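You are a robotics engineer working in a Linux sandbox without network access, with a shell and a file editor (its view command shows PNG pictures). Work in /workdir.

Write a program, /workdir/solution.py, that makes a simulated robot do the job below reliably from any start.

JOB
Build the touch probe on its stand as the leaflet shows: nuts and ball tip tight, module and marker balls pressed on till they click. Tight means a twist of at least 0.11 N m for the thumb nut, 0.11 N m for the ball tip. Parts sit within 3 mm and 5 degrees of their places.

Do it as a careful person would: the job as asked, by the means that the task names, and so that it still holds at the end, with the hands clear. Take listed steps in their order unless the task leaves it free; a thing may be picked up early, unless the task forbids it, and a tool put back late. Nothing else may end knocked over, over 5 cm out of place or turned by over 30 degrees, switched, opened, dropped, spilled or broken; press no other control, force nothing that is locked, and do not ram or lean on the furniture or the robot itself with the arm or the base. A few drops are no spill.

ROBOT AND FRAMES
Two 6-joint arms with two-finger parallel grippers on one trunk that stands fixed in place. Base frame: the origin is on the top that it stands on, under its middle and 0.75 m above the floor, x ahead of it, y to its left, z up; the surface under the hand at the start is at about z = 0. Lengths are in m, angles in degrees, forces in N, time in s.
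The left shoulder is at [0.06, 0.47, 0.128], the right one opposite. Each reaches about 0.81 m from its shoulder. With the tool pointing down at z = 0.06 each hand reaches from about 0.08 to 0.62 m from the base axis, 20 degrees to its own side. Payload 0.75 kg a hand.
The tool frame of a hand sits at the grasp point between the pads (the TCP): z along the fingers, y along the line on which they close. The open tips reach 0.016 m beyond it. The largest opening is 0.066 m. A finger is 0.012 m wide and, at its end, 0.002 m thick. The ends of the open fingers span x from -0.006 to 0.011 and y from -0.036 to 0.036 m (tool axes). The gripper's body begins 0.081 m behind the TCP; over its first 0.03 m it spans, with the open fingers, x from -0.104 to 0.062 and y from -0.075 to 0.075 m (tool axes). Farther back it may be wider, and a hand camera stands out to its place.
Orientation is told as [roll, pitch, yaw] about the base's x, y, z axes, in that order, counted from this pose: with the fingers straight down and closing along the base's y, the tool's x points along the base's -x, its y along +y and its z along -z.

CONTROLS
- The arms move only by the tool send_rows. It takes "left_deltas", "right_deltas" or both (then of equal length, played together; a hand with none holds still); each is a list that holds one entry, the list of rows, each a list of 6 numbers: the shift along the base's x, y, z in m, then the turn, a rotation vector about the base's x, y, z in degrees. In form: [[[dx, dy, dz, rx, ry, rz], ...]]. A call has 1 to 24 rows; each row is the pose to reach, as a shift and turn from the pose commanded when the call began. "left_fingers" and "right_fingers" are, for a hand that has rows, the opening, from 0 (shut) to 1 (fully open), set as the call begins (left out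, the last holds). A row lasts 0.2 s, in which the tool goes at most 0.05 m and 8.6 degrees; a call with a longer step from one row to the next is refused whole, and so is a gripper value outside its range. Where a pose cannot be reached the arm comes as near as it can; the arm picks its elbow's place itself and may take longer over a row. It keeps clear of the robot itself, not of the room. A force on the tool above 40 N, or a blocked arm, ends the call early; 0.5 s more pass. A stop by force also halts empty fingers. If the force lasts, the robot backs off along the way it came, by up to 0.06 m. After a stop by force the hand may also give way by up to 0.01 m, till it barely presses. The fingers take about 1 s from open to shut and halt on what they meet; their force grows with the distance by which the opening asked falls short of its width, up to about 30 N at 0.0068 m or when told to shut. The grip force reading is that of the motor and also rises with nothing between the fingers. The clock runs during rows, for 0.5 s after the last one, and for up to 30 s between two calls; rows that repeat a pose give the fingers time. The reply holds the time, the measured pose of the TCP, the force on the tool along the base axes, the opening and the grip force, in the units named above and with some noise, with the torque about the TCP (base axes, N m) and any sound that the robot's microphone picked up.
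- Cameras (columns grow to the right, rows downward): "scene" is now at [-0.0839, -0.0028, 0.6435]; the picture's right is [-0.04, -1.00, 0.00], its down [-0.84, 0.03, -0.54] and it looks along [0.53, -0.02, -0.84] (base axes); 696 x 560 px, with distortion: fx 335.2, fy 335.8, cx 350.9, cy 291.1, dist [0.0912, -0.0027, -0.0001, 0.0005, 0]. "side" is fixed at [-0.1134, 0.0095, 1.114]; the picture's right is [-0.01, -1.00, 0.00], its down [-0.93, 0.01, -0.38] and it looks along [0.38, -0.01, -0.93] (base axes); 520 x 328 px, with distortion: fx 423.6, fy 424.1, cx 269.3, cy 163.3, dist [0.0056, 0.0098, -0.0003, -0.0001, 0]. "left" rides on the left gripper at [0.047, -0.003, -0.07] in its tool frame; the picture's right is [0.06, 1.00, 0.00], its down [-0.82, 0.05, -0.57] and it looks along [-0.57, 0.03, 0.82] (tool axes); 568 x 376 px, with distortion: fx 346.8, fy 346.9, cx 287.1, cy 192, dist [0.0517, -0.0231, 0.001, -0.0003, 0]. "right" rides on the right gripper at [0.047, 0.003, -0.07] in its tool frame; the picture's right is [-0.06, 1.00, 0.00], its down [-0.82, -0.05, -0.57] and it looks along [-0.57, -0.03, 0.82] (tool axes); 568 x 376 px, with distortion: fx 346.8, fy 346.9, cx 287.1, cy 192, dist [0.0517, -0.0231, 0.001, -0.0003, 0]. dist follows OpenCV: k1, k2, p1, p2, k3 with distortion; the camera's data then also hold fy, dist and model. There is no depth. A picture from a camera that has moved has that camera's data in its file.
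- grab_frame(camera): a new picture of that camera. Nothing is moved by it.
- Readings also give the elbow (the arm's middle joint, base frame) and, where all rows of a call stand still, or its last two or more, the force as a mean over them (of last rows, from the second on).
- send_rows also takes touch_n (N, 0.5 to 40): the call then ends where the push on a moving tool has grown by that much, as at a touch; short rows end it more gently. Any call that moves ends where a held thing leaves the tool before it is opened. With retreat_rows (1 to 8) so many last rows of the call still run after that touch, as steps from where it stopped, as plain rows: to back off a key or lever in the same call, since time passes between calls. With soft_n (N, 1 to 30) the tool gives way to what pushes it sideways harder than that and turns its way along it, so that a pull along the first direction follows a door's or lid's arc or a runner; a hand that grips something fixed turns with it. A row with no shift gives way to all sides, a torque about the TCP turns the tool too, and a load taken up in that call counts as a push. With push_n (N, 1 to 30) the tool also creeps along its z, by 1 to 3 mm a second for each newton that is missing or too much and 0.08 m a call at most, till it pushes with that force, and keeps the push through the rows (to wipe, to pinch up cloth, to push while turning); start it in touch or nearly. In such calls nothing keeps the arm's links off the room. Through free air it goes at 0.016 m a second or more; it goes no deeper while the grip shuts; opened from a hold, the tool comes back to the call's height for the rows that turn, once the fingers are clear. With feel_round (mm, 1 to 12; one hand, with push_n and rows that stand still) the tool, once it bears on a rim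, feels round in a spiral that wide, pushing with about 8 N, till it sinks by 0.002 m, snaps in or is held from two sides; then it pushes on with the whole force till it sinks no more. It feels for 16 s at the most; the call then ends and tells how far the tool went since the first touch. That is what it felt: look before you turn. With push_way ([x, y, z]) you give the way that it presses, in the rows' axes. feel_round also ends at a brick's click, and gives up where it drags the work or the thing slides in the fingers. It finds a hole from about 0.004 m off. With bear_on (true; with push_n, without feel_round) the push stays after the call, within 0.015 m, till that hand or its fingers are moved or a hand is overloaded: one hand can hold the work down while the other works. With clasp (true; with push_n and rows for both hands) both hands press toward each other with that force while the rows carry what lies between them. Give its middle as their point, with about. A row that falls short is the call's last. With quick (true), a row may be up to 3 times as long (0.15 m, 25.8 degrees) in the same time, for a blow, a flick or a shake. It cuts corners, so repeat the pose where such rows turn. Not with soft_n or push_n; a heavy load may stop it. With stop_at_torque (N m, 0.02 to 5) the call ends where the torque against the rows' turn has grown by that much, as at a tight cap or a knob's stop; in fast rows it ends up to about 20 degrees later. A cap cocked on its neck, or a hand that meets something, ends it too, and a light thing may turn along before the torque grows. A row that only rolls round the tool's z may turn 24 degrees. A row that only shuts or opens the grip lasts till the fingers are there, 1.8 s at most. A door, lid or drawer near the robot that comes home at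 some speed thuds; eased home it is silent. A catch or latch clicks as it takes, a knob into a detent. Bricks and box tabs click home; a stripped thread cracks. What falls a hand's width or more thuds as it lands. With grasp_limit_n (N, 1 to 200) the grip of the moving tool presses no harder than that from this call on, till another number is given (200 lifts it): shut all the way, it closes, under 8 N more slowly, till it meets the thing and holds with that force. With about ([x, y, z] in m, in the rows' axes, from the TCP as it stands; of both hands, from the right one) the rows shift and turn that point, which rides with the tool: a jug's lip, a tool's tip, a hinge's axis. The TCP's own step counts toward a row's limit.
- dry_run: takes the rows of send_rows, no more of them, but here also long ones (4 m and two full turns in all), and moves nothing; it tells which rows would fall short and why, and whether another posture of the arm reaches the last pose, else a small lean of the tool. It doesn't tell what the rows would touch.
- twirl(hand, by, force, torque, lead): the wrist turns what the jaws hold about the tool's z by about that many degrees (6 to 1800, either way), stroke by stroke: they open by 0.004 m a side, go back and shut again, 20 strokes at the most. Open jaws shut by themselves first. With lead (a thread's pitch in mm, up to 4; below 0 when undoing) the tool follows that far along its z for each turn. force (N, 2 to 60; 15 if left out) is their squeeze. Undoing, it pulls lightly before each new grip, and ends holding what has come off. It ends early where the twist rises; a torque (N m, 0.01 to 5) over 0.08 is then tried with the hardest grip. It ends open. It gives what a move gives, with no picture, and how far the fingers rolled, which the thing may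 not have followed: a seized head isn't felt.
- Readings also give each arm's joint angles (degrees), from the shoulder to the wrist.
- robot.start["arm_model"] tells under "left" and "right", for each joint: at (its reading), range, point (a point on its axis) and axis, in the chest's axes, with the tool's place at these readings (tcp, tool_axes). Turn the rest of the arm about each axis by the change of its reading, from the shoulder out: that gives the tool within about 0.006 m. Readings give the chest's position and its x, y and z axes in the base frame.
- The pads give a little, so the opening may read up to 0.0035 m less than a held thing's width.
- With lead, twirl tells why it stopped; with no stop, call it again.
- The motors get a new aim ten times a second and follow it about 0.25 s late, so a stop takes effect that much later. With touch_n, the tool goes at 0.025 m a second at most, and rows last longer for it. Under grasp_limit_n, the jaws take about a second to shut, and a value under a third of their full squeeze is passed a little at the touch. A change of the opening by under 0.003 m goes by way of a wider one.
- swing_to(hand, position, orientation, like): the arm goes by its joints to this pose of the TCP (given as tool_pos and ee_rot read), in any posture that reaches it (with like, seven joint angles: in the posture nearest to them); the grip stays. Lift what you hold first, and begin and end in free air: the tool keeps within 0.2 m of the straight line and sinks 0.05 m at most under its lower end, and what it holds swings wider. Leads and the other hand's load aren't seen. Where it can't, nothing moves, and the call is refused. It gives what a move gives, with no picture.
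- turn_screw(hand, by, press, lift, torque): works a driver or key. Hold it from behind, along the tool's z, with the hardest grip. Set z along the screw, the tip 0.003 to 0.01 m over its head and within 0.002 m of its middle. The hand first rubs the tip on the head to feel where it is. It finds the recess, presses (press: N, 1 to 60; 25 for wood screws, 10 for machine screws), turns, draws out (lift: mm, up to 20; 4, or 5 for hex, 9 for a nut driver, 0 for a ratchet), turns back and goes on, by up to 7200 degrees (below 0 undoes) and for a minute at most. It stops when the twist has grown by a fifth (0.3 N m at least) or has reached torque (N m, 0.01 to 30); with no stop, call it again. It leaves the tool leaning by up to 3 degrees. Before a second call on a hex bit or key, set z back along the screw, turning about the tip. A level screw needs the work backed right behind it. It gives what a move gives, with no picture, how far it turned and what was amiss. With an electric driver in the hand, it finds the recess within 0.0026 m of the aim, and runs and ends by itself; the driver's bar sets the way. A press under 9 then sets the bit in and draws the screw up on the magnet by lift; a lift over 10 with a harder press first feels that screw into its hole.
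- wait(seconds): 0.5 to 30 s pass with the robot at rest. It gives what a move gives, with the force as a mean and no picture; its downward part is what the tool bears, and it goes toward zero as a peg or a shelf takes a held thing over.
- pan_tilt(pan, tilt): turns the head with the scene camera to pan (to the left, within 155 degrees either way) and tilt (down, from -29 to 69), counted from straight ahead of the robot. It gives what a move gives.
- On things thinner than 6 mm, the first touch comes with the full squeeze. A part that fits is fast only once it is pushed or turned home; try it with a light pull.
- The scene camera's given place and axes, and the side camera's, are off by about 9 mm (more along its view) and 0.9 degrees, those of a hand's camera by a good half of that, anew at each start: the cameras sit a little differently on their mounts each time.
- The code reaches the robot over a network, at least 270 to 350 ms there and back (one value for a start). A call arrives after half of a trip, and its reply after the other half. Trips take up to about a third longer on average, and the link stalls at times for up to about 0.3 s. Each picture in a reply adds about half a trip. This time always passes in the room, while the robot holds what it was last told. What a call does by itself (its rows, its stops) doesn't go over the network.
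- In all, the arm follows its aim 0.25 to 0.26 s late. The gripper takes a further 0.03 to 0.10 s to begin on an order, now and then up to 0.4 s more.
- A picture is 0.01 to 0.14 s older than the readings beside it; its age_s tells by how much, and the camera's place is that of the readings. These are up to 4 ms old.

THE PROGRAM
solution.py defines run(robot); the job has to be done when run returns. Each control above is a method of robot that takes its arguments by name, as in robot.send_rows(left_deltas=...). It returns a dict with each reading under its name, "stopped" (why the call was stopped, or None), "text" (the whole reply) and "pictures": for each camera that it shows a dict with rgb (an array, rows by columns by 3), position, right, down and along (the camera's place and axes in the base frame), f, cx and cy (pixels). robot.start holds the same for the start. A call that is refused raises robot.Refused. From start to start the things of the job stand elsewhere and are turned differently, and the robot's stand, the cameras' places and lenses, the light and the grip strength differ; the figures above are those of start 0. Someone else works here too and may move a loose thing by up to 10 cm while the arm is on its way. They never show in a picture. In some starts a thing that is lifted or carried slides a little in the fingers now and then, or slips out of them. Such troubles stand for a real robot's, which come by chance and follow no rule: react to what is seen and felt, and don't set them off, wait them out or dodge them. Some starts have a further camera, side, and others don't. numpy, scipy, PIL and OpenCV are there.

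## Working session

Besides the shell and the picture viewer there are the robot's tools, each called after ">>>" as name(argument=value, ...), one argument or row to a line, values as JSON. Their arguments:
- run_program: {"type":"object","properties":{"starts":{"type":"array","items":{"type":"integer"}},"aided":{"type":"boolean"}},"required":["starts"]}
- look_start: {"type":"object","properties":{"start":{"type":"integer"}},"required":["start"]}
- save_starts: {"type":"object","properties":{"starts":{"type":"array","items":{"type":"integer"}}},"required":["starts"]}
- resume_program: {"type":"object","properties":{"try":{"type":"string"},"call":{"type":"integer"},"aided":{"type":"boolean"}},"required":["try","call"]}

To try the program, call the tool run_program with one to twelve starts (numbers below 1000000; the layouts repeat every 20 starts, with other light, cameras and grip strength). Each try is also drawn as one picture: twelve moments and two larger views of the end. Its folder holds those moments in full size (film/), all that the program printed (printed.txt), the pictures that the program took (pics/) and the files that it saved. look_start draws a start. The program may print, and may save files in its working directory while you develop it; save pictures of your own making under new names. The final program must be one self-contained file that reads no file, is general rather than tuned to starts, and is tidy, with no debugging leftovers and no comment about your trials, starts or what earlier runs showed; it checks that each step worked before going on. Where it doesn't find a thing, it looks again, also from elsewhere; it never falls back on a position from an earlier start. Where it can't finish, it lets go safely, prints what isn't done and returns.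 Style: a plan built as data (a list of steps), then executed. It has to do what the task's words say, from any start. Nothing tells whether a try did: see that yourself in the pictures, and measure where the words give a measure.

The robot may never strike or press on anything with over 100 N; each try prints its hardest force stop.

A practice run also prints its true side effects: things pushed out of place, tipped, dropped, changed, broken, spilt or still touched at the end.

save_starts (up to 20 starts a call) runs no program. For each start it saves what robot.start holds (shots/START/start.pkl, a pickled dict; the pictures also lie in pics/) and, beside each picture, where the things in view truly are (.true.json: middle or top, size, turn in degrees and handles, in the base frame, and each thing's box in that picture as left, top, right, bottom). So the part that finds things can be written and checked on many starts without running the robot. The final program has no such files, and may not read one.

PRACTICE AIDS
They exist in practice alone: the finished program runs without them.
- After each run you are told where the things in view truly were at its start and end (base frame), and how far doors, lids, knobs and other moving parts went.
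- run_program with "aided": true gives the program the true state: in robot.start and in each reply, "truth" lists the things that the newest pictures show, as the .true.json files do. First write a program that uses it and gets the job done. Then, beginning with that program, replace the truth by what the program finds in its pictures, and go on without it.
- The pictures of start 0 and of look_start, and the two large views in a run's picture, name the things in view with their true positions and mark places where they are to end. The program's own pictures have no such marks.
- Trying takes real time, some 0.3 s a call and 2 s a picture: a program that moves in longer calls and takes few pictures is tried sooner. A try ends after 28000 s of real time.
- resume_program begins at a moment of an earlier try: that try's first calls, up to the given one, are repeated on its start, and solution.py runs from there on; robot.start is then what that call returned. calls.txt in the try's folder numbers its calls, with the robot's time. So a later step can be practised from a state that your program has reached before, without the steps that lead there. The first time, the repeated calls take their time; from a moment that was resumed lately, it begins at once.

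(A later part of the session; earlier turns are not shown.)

View /workdir/tmp/a.png

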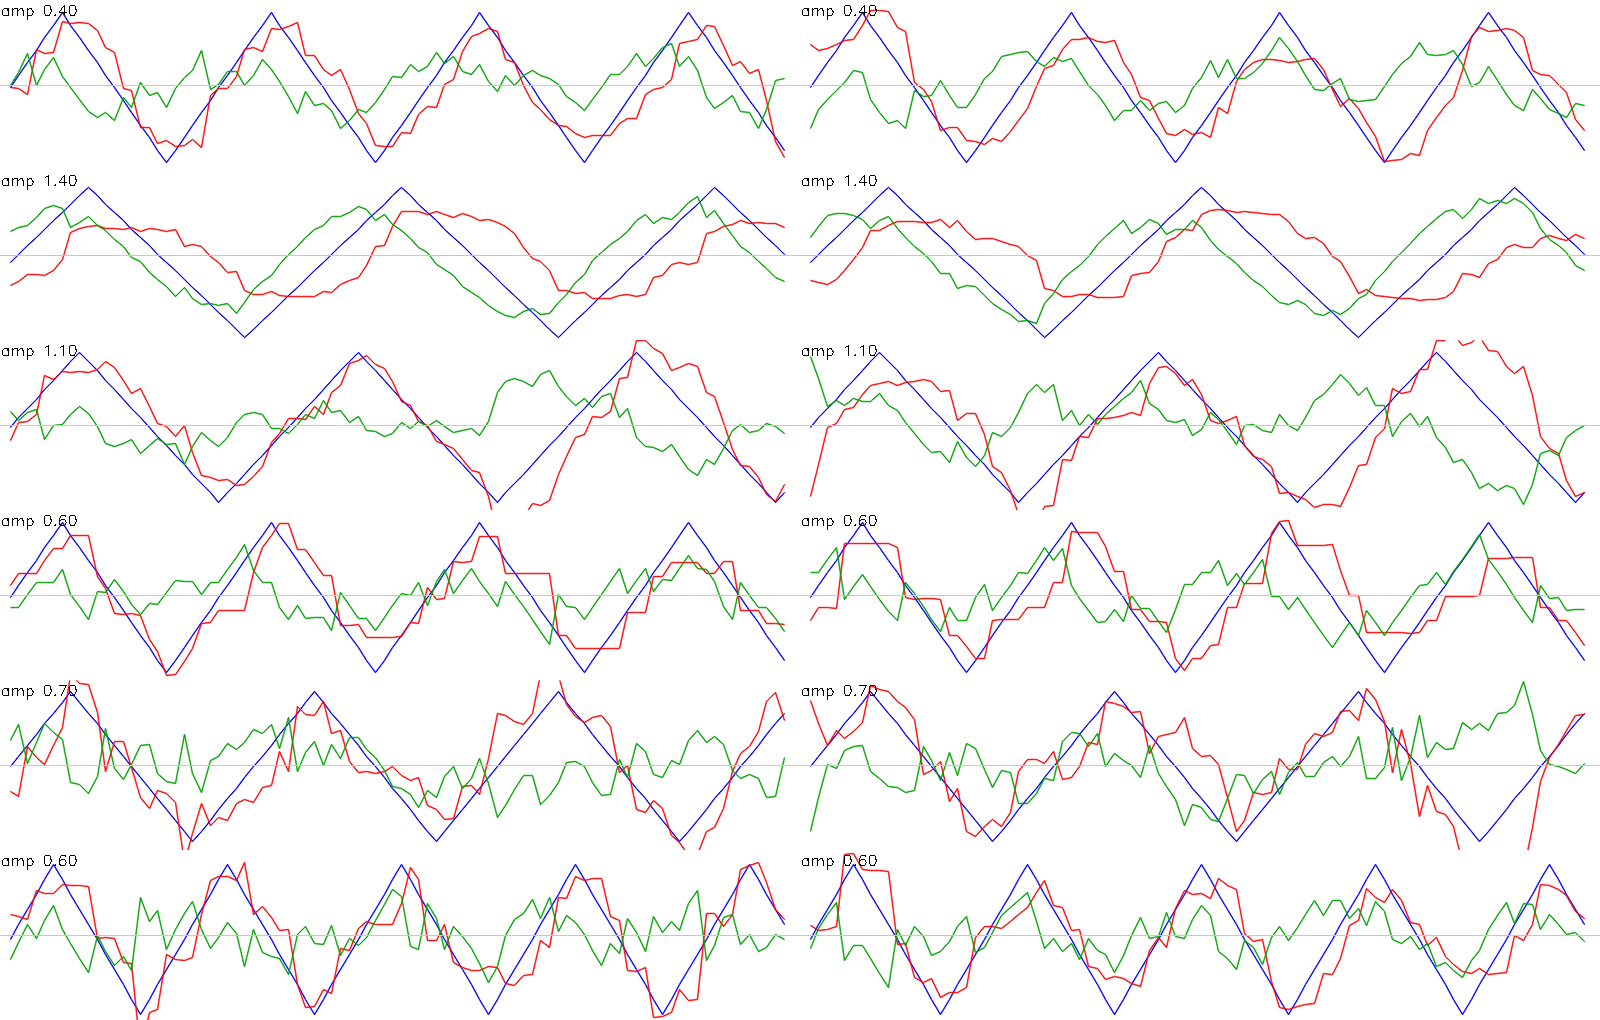

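```bash
cd /workdir && ls && ls src dev tmp runs
```

```text
dev
pics
runs
shots
solution.py
src
start0
tmp
dev:
calib.py
explore2.py
explore_lib.py
kin.py
util.py

runs:
002_start15
003_start0
004_start0
004_start1
004_start13
004_start15
004_start5
005_start0
005_start1
005_start2
005_start3
006_start0
006_start5

src:
a_geom.py
b_solids.py

tmp:
a.png
b.png
leaf.png
sc0.png
sc12.png
sc16.png
sc4.png
sc8.png
standposes.pkl
t.py
t2.py
t3.py
t4.py
```

```bash
cd /workdir && cat src/a_geom.py src/b_solids.py
```

```text
"""Builds the touch probe on its stand, as the leaflet shows.

Lengths are in millimetres and angles in degrees; poses are 4 x 4 matrices.
"""
import itertools
from dataclasses import dataclass, field

import cv2
import numpy as np
from scipy.spatial import ConvexHull
from scipy.spatial.transform import Rotation

# ---------------------------------------------------------------- poses

X, Y, Z = np.eye(3)
RAD = np.pi / 180


def unit(v):
    return v / np.maximum(np.linalg.norm(v, axis=-1, keepdims=True), 1e-12)


def wrap(angle, period=360.0):
    return (angle + period / 2) % period - period / 2


def shift(x=0.0, y=0.0, z=0.0):
    pose = np.eye(4)
    pose[:3, 3] = x, y, z
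    return pose


def turn(rotvec):
    pose = np.eye(4)
    pose[:3, :3] = cv2.Rodrigues(np.asarray(rotvec, float) * RAD)[0]
    return pose


def nudge(step):
    """The pose of a shift followed by a rotation vector."""
    return shift(*step[:3]) @ turn(step[3:6])


def inv(pose):
    back = np.eye(4)
    back[:3, :3] = pose[:3, :3].T
    back[:3, 3] = -pose[:3, 3] @ pose[:3, :3]
    return back


def moved(pose, points):
    return np.asarray(points, float) @ pose[:3, :3].T + pose[:3, 3]


def rotvec(pose):
    return Rotation.from_matrix(pose[:3, :3]).as_rotvec(degrees=True)


def step_between(start, end):
    """Shift and rotation vector, in base axes, that lead from one pose to another."""
    return np.r_[end[:3, 3] - start[:3, 3], rotvec(end @ inv(start))]


def stepped(start, step):
    end = turn(step[3:]) @ start
    end[:3, 3] = start[:3, 3] + step[:3]
    return end


def frame(origin, z_axis, x_hint=X):
    """A pose with the given z axis, its x axis as near as can be to the hint."""
    z_axis = unit(np.asarray(z_axis, float))
    y_axis = np.cross(z_axis, x_hint)
    y_axis = unit(y_axis if np.linalg.norm(y_axis) > 1e-3 else np.cross(z_axis, np.roll(x_hint, 1)))
    pose = shift(*origin)
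    pose[:3, :3] = np.c_[np.cross(y_axis, z_axis), y_axis, z_axis]
    return pose


def heading(angle):
    angle = np.asarray(angle, float) * RAD
    return np.stack([np.cos(angle), np.sin(angle), 0 * angle], -1)


def bearing(v):
    return np.arctan2(v[1], v[0]) / RAD


def angle_between(a, b):
    return np.arccos(np.clip(unit(a) @ unit(b), -1, 1)) / RAD


def tilt(pose):
    return angle_between(pose[:3, 2], Z)


DOWN = turn(180 * Y)
from a_geom import *

# ---------------------------------------------------------------- solids
# A solid is convex. It has bounding planes, for hiding and for clearance, and it gives
# points and tangents on the edges that an eye at a given place would see.


def line_points(start, end, count):
    share = (np.arange(count)[:, None] + 0.5) / count
    return start + share * (end - start), np.tile(unit(end - start), (count, 1))


def circle_points(centre, radius, count, axes=np.eye(3)):
    ring = heading(np.arange(count) * 360 / count)
    return centre + radius * ring @ axes.T, np.cross(Z, ring) @ axes.T


def joined(edges):
    if not edges:
        return np.zeros((0, 3)), np.zeros((0, 3))
    return np.concatenate([e[0] for e in edges]), np.concatenate([e[1] for e in edges])


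def samples(length):
    """How many points stand for an edge of this length."""
    return int(np.clip(round(2.2 * length ** 0.75), 2, 110))


class Cone:
    """An upright cylinder or truncated cone."""

    def __init__(self, radius, low, high, top_radius=None, at=(0, 0), rims=(0, 1), colour=None):
        self.radii = radius, radius if top_radius is None else top_radius
        self.ends = np.array([[at[0], at[1], low], [at[0], at[1], high]], float)
        self.rims, self.colour = rims, colour
        self.slope = (self.radii[0] - self.radii[1]) / (high - low)
        around = heading(np.arange(0, 360, 10))
        self.corners = np.concatenate([end + r * around for end, r in zip(self.ends, self.radii)])
        normals = unit(around + self.slope * Z)
        offsets = -np.sum(normals * (self.ends[0] + 0.996 * radius * around), 1)
        self.planes = np.r_[np.c_[normals, offsets], [[0, 0, -1, low], [0, 0, 1, -high]]]

    def edges(self, eye):
        found = [circle_points(self.ends[i], self.radii[i], samples(6.3 * self.radii[i])) for i in self.rims]
        sight = eye - self.ends[0]
        graze = (self.radii[0] - self.slope * sight[2]) / max(np.hypot(*sight[:2]), 1e-6)
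        if abs(graze) < 1:
            for side in (-1, 1):
                out = heading(bearing(sight) + side * np.arccos(graze) / RAD)
                start, end = (centre + r * out for centre, r in zip(self.ends, self.radii))
                found.append(line_points(start, end, samples(np.linalg.norm(end - start))))
        return joined(found)


class Ball:
    def __init__(self, radius, height, colour=None):
        self.radius, self.centre, self.colour = radius, height * Z, colour
        level = np.linspace(-1, 1, 150)[:, None]
        normals = heading(137.5 * np.arange(150)) * np.sqrt(1 - level ** 2) + level * Z
        self.corners = self.centre + radius * normals
        self.planes = np.c_[normals, -normals @ self.centre - 0.98 * radius]

    def edges(self, eye):
        sight = eye - self.centre
        share = self.radius ** 2 / (sight @ sight)
        return circle_points(self.centre + share * sight, self.radius * np.sqrt(max(1 - share, 0)),
                             samples(6.3 * self.radius), frame((0, 0, 0), sight)[:3, :3])


class Prism:
    """An upright prism on a convex outline that runs anticlockwise."""

    def __init__(self, outline, low, high, sides=None, colour=None):
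        self.foot, self.top = (np.c_[np.asarray(outline)[:, :2], np.full(len(outline), z)] for z in (low, high))
        self.sides, self.colour = sides, colour
        self.corners = np.r_[self.foot, self.top]
        normals = unit(np.cross(np.roll(self.foot, -1, 0) - self.foot, Z))
        self.planes = np.r_[np.c_[normals, -np.sum(normals * self.foot, 1)], [[0, 0, -1, low], [0, 0, 1, -high]]]
        lines = [(ring[i], ring[(i + 1) % len(ring)]) for ring in (self.foot, self.top)
                 for i in sides or range(len(ring))]
        if not sides:
            lines += zip(self.foot, self.top)
        self.lines = joined([line_points(a, b, samples(np.linalg.norm(b - a))) for a, b in lines])

    def edges(self, eye):
        return self.lines


def oblong(length, width, at=(0, 0), angle=0):
    corners = np.array([[-1, -1, 0], [1, -1, 0], [1, 1, 0], [-1, 1, 0]]) * [length / 2, width / 2, 0]
    return moved(turn(angle * Z), corners + [at[0], at[1], 0])


def hexagon(flats, angle=0):
    return heading(np.arange(6) * 60 + angle) * flats / 3 ** 0.5


def rim(radius, height, at=(0, 0)):
    return circle_points(np.array([at[0], at[1], height], float), radius, samples(6.3 * radius))


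def border(outline, height):
    ring = np.c_[outline[:, :2], np.full(len(outline), height)]
    return joined([line_points(a, b, samples(np.linalg.norm(b - a))) for a, b in zip(ring, np.roll(ring, -1, 0))])


class Shape:
    """A rigid thing: solids, and marks on them such as the rims of holes."""

    def __init__(self, solids, marks=()):
        self.solids, self.marks = list(solids), list(marks)
        self.corners = np.concatenate([solid.corners for solid in self.solids])
        self.height = self.corners[:, 2].max()
        self.radius = np.hypot(*self.corners[:, :2].T).max()
        self.middle = Z * (self.height + self.corners[:, 2].min()) / 2
        self.size = np.linalg.norm(self.corners - self.middle, axis=1).max()

    def all_edges(self, eye):
        return joined([solid.edges(eye) for solid in self.solids] + self.marks)

    def hides(self, eye, points, margin=-0.08):
        """Which of the points the shape, grown by the margin, hides from the eye."""
        hidden = np.zeros(len(points), bool)
        for solid in self.solids:
            outside = solid.planes[:, :3] @ eye + solid.planes[:, 3] - margin
            rate = (points - eye) @ solid.planes[:, :3].T + 1e-9
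            cross = -outside / rate
            enter = np.where(rate < 0, cross, 0).max(1)
            leave = np.where(rate > 0, cross, 1).min(1)
            hidden |= np.maximum(enter, 0) < np.minimum(leave, 1)
        return hidden

    def distance(self, points):
        """A lower bound of each point's distance from the shape; below zero inside it."""
        return np.min([(points @ s.planes[:, :3].T + s.planes[:, 3]).max(-1) for s in self.solids], 0)
```

```bash
cd /workdir && cat dev/kin.py dev/explore2.py dev/util.py
```

```text
import sys,pickle; sys.path.insert(0,'/workdir/src')
from a_geom import *
J6=[0,1,3,4,5,6]
def tool_pose(r,h):
    T=shift(*(np.array(r[h+'_tool_pos'])*1000)); T[:3,:3]=Rotation.from_euler('xyz',r[h+'_ee_rot'],degrees=True).as_matrix(); return T@DOWN
class Chain:
    def __init__(s,start,h):
        m=start['arm_model'][h]
        s.at=np.array(m['at'])[J6]; s.range=np.array(m['range'])[J6]
        o=np.array([0,0,128.])
        s.pt=np.array(m['point'])[J6]*1000+o; s.ax=unit(np.array(m['axis'])[J6])
        s.tool=shift(*(np.array(m['tcp'])*1000+o)); s.tool[:3,:3]=Rotation.from_matrix(np.array(m['tool_axes']).T).as_matrix()
    def fk(s,q,jac=False):
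        T=np.eye(4); P=[];A=[]
        for i in range(6):
            P.append(moved(T,s.pt[i])); A.append(T[:3,:3]@s.ax[i])
            R=turn(s.ax[i]*(q[i]-s.at[i])); R[:3,3]=s.pt[i]-R[:3,:3]@s.pt[i]
            T=T@R
        T=T@s.tool
        if jac:
            A=np.array(A);P=np.array(P)
            return T,np.r_[np.cross(A,T[:3,3]-P).T*RAD,A.T],P,A
        return T
    def ik(s,T,q):
        q=np.array(q,float)
        for _ in range(20):
            F,J,_,_=s.fk(q,True); e=step_between(F,T)
            if np.abs(e).max()<1e-4: break
            q+=np.clip(np.linalg.solve(J.T@J+1e-4*np.eye(6),J.T@e),-10,10)
        return q
import pickle,time
class Bot:
    def __init__(s,robot):
        s.r=robot; s.last=robot.start; s.shots=[]; s.log=[]; s.tag=''
        s.cmd={h:s.pose(h) for h in ('left','right')}
        s.ch={h:Chain(robot.start,h) for h in ('left','right')}
    def pose(s,h): return tool_pose(s.last,h)
    def q(s,h): return np.array(s.last[h+'_joint angles'])[J6]
    def call(s,name,**k):
        t=time.time()
        r=getattr(s.r,name)(**k)
        if 'left_tool_pos' in r: s.last=r
        s.log.append(dict(name=name,k=k,r={a:b for a,b in r.items() if a!='pictures'},dt=time.time()-t,tag=s.tag))
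        return r
    def rows(s,h,poses,**k):
        rows=[list(step_between(s.cmd[h],p)*[.001,.001,.001,1,1,1]) for p in poses]
        r=s.call('send_rows',**{h+'_deltas':[rows]},**k)
        s.cmd[h]=poses[-1]; s.log[-1]['cmd']=poses[-1]; s.log[-1]['h']=h; s.log[-1]['poses']=poses
        if r['stopped']: print('STOP',r['stopped'])
        extra=[l for l in r['text'].split('\n') if not l.startswith(('t:','left','right','chest','head'))]
        if extra: print(s.tag,extra)
        return r
    def go(s,h,T,step=40,astep=8,hold=0,**k):
        T0=s.cmd[h]; d=step_between(T0,T)
        n=max(1,int(np.ceil(max(np.linalg.norm(d[:3])/step,np.linalg.norm(d[3:])/astep))))
        P=[stepped(T0,d*(i+1)/n) for i in range(n)]+[T]*hold
        for i in range(0,len(P),24): r=s.rows(h,P[i:i+24],**k)
        return r
    def shot(s,c,tag=''):
        r=s.call('grab_frame',camera=c)
        p=dict(r['pictures'][c]); p['tag']=tag; p['cam']=c; p['state']={a:b for a,b in s.last.items() if a not in('pictures',)}; p['n']=len(s.log)
        s.shots.append(p); return p
    def save(s):
        pickle.dump(dict(shots=s.shots,log=s.log,start=s.r.start),open('data.pkl','wb'))
def tp(p,yaw=0,pitch=0,roll=0): return shift(*p)@turn(Z*yaw)@turn(Y*pitch)@turn(X*roll)@DOWN
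def view(c,yaw,pitch,d,off=25):
    T=tp([0,0,0],yaw,pitch); R=T[:3,:3]
    T[:3,3]=c-R@np.array([-0.57,0,0.82])*d+R@np.array([-0.82,0,-0.57])*off-R@np.array([47,0,-70.])
    return T
import numpy as np, cv2, pickle, json
def K_of(p): return np.array([[p['f'],0,p['cx']],[0,p.get('fy',p['f']),p['cy']],[0,0,1.]])
def R_of(p): return np.array([p['right'],p['down'],p['along']],float).T
def ray(p,uv):
    n=cv2.undistortPoints(np.array(uv,float).reshape(-1,1,2),K_of(p),np.array(p['dist'],float)).reshape(-1,2)
    return np.c_[n,np.ones(len(n))]@R_of(p).T
def hit(p,uv,z=0):
    d=ray(p,uv); o=np.array(p['position']); return o+d*((z-o[2])/d[:,2])[:,None]
def tri(ps,uvs):
    A=np.zeros((3,3));b=np.zeros(3)
    for p,uv in zip(ps,uvs):
        d=ray(p,uv)[0];d/=np.linalg.norm(d);M=np.eye(3)-np.outer(d,d);A+=M;b+=M@np.array(p['position'])
    return np.linalg.solve(A,b)
def proj(p,X):
    Xc=(np.asarray(X,float)-np.array(p['position']))@R_of(p)
    x=Xc[...,0]/Xc[...,2];y=Xc[...,1]/Xc[...,2];r=x*x+y*y;k1,k2,p1,p2,k3=p['dist']
    f=1+k1*r+k2*r*r
    return np.stack([p['f']*(x*f+2*p1*x*y+p2*(r+2*x*x))+p['cx'],p['fy']*(y*f+p1*(r+2*y*y)+2*p2*x*y)+p['cy']],-1)
def gam(im,g=0.7): return (255*(im/255.)**g).astype(np.uint8)
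def tile(ims,n):
    ims=list(ims)
    while len(ims)%n: ims.append(np.zeros_like(ims[0]))
    return np.vstack([np.hstack(ims[i:i+n]) for i in range(0,len(ims),n)])
```

```bash
cd /workdir && cat dev/calib.py; cat tmp/t2.py
```

```text
import sys; sys.path.insert(0,'/workdir/dev'); sys.path.insert(0,'/workdir/src')
from kin import *
from b_solids import *
from util import gam,tile
np.set_printoptions(precision=2,suppress=True,linewidth=220)
class Pic:
    def __init__(s,p):
        s.p=p; s.rgb=p['rgb']; s.im=cv2.GaussianBlur(p['rgb'].astype(np.float32),(0,0),0.6)
        s.pose=shift(*(np.array(p['position'])*1000)); s.pose[:3,:3]=Rotation.from_matrix(np.array([p['right'],p['down'],p['along']]).T).as_matrix()
        s.mask=np.ones(s.rgb.shape[:2],np.uint8)
    def proj(s,Xc):
        p=s.p;x=Xc[...,0]/Xc[...,2];y=Xc[...,1]/Xc[...,2];r=x*x+y*y;k1,k2,p1,p2,k3=p['dist']
        f=1+k1*r+k2*r*r
        return np.stack([p['f']*(x*f+2*p1*x*y+p2*(r+2*x*x))+p['cx'],p['fy']*(y*f+p1*(r+2*y*y)+2*p2*x*y)+p['cy']],-1)
    def measure(s,uv,n,reach,thr=2.0):
        k=np.arange(-int(reach*2)-2,int(reach*2)+3)*0.5; t=np.c_[-n[:,1],n[:,0]]
        prof=0
        for a in (-1.2,0,1.2):
            g=(uv[:,None]+n[:,None]*k[None,:,None]+a*t[:,None]).astype(np.float32)
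            prof=prof+cv2.remap(s.im,g[...,0],g[...,1],cv2.INTER_CUBIC)/3
        g=np.linalg.norm(prof[:,2:]-prof[:,:-2],axis=2)/3**.5; k=k[1:-1]
        pk=(g[:,1:-1]>=g[:,:-2])&(g[:,1:-1]>g[:,2:])&(g[:,1:-1]>thr)
        sc=pk*np.sqrt(g[:,1:-1])*np.exp(-k[1:-1]**2/reach**2)
        i=sc.argmax(1)+1; r=np.arange(len(i))
        a,b,c=g[r,i-1],g[r,i],g[r,i+1]
        return k[i]+0.25*(a-c)/np.minimum(a-2*b+c,-1e-6), (sc.max(1)>0)*b*b/(b*b+16)
    def usable(s,uv):
        h,w=s.mask.shape; u=np.round(uv).astype(int)
        ok=(u[:,0]>2)&(u[:,0]<w-3)&(u[:,1]>2)&(u[:,1]<h-3)
        ok[ok]=s.mask[u[ok,1],u[ok,0]]>0
        return ok
def sample(pic,shape,T):
    eye=inv(T)[:3,3]; P,D=shape.all_edges(eye)
    uv=pic.proj(moved(T,P)); t=pic.proj(moved(T,P+0.1*D))-uv
    ok=pic.usable(uv)&~shape.hides(eye,P)
    t=unit(t)
    return P,uv,np.c_[-t[:,1],t[:,0]],ok
def joint_fit(pics,Ts,build,dims,free,reaches=(6,4,3,2,2,1.5,1.5),sig=(50,50,50,20,20,20),dsig=3):
    """per-view pose (camera<-object) and shared dims"""
    import b_solids
    dims=dict(dims); Ts=list(Ts); T0=list(Ts); sig=np.array(sig,float); d0=dict(dims)
    orig=b_solids.samples
    for reach in reaches:
        n=len(pics)*6+len(free); H=np.zeros((n,n)); g=np.zeros(n); rms=[]
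        for i,(pic,T) in enumerate(zip(pics,Ts)):
            rec=[]
            b_solids.samples=lambda l:(rec.append(orig(l)),rec[-1])[1]
            sh=build(**dims); P,uv,nn,ok=sample(pic,sh,T)
            e,w=pic.measure(uv[ok],nn[ok],reach); w=w/(1+(e/(reach/4))**2)**2/0.3**2
            J=[np.sum((pic.proj(moved(T@nudge(v*0.01),P))-uv)*nn,1)[ok]/0.01 for v in np.eye(6)]
            for f in free:
                it=iter(rec); b_solids.samples=lambda l:next(it)
                P2=build(**{**dims,f:dims[f]+0.01}).all_edges(inv(T)[:3,3])[0]
                J.append(np.sum((pic.proj(moved(T,P2))-uv)*nn,1)[ok]/0.01)
            b_solids.samples=orig
            J=np.array(J).T; idx=np.r_[6*i:6*i+6,len(pics)*6:n]
            H[np.ix_(idx,idx)]+=J.T@(J*w[:,None]); g[idx]+=J.T@(w*e)
            D=inv(T)@T0[i]; H[idx[:6],idx[:6]]+=1/sig**2; g[idx[:6]]+=np.r_[D[:3,3],rotvec(D)]/sig**2
            rms.append((np.median(np.abs(e[w>0])) if (w>0).any() else 9,np.mean((np.abs(e)<0.7)&(w>0))))
        for j,f in enumerate(free): H[6*len(pics)+j,6*len(pics)+j]+=1/dsig**2; g[6*len(pics)+j]+=(d0[f]-dims[f])/dsig**2
        x=np.linalg.solve(H,g)
        Ts=[T@nudge(x[6*i:6*i+6]) for i,T in enumerate(Ts)]
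        for j,f in enumerate(free): dims[f]=round(float(dims[f]+x[len(pics)*6+j]),2)
    return Ts,dims,np.array(rms)
def orient(pic,sg=1.2,floor=3):
    im=cv2.GaussianBlur(pic.rgb.astype(np.float32),(0,0),sg)
    gx=cv2.Sobel(im,-1,1,0)/8;gy=cv2.Sobel(im,-1,0,1)/8
    a=(gx*gx).mean(2);b=(gy*gy).mean(2);c=(gx*gy).mean(2); d=a+b+floor**2
    return np.dstack([(a-b)/d,2*c/d])*pic.mask[...,None]
def search(pic,shape,Ts,W=40,O=None):
    O=orient(pic) if O is None else O
    O=np.pad(O,((W,W),(W,W),(0,0))); best=(-1,None)
    for T in Ts:
        P,uv,n,ok=sample(pic,shape,T); acc=np.zeros((2*W+1,2*W+1),np.float32)
        for (u,v),(a,b) in zip(np.round(uv[ok]).astype(int),n[ok]):
            acc+=O[v:v+2*W+1,u:u+2*W+1]@np.array([a*a-b*b,2*a*b],np.float32)
        acc/=ok.sum()+10
        v,u=np.unravel_index(acc.argmax(),acc.shape)
        if acc.max()>best[0]:
            z=moved(T,shape.middle)[2]
            best=(acc.max(),shift((u-W)*z/347,(v-W)*z/347,0)@T)
    return best
def overlay(pic,shape,T,zoom=2,crop=None,g=0.7):
    P,uv,n,ok=sample(pic,shape,T)
    im=cv2.resize(gam(pic.rgb[:,:,::-1],g),None,fx=zoom,fy=zoom,interpolation=cv2.INTER_CUBIC)
    for u in uv[ok]: cv2.circle(im,tuple(np.round(((u+0.5)*zoom-0.5)*16).astype(int)),10,(255,0,255),-1,cv2.LINE_AA,4)
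    if crop:
        c=pic.proj(moved(T,shape.middle))*zoom
        im=cv2.getRectSubPix(im,(crop,crop),(float(round(c[0]))+.5,float(round(c[1]))+.5))
    return im
def rough_mask(pic):
    cv2.fillPoly(pic.mask,[np.array([(0,160),(195,105),(200,160),(130,376),(0,376)]),np.array([(568,135),(400,95),(390,170),(470,376),(568,376)])],0)
import sys; sys.path.insert(0,'dev')
from calib import *
from scipy.optimize import least_squares
D=pickle.load(open('tmp/standposes.pkl','rb'))
def grav(ch,q):
    T,J,P,A=ch.fk(q,True)
    com=[(P[1]+P[2])/2,(P[2]+P[4])/2,moved(T,[0,0,-110])]; m=[0.9,0.8,0.9]; first=[1,2,5]
    return np.array([sum(m[k]*9.81*np.cross(A[j],com[k]-P[j])@-Z/1000 for k in range(3) if j<=first[k]) for j in range(6)])
for mode in ('off','off+sag','off+sag+base'):
  print(mode)
  for run in ('004_start0','005_start1','005_start2'):
    start=pickle.load(open(f'runs/{run}/data.pkl','rb'))['start']
    ch={h:Chain(start,h) for h in('left','right')}
    R=[]
    for r,h,C,st,T,rr in D:
        if r!=run or rr[1]<0.72: continue
        q=np.array(st[h+'_joint angles'])[J6]
        if q[2]<20: continue
        tool=tool_pose(st,h)
        R.append((h,ch[h].fk(q),q,C,T,grav(ch[h],q)))
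    sig=np.r_[[2]*6,[4]*3,[.6]*3,[0.3 if 'sag' in mode else 1e-4]*6,[3 if 'base' in mode else 1e-4]*3,[1 if 'base' in mode else 1e-4]*3]
    def res(x):
        S=shift(x[0],x[1],0)@turn(Z*x[2]); out=[]
        for h,F,q,C,T,g in R:
            p=(x[3:27] if h=='left' else x[27:])*sig
            Ct=nudge(p[18:])@ch[h].fk(q+p[:6]+p[12:18]*g)@inv(F)@C@nudge(p[6:12])
            out.append(step_between(S@shift(0,0,50),Ct@T@shift(0,0,50)))
        return np.array(out)
    x=least_squares(lambda x:np.r_[(res(x)/[.3,.3,.3,.1,.1,.1]).ravel(),x[3:]],np.r_[320,-40,0,np.zeros(48)],loss='soft_l1').x
    print(run,x[:3],res(x).std(0))
    if mode=='off+sag':
        for p in (x[3:27]*sig,x[27:]*sig): print('   ',p[:6],p[6:12],p[12:18])
    if mode=='off+sag' and run[-1]!='0': print(np.c_[[r[2] for r in R],res(x)][-18:])
```

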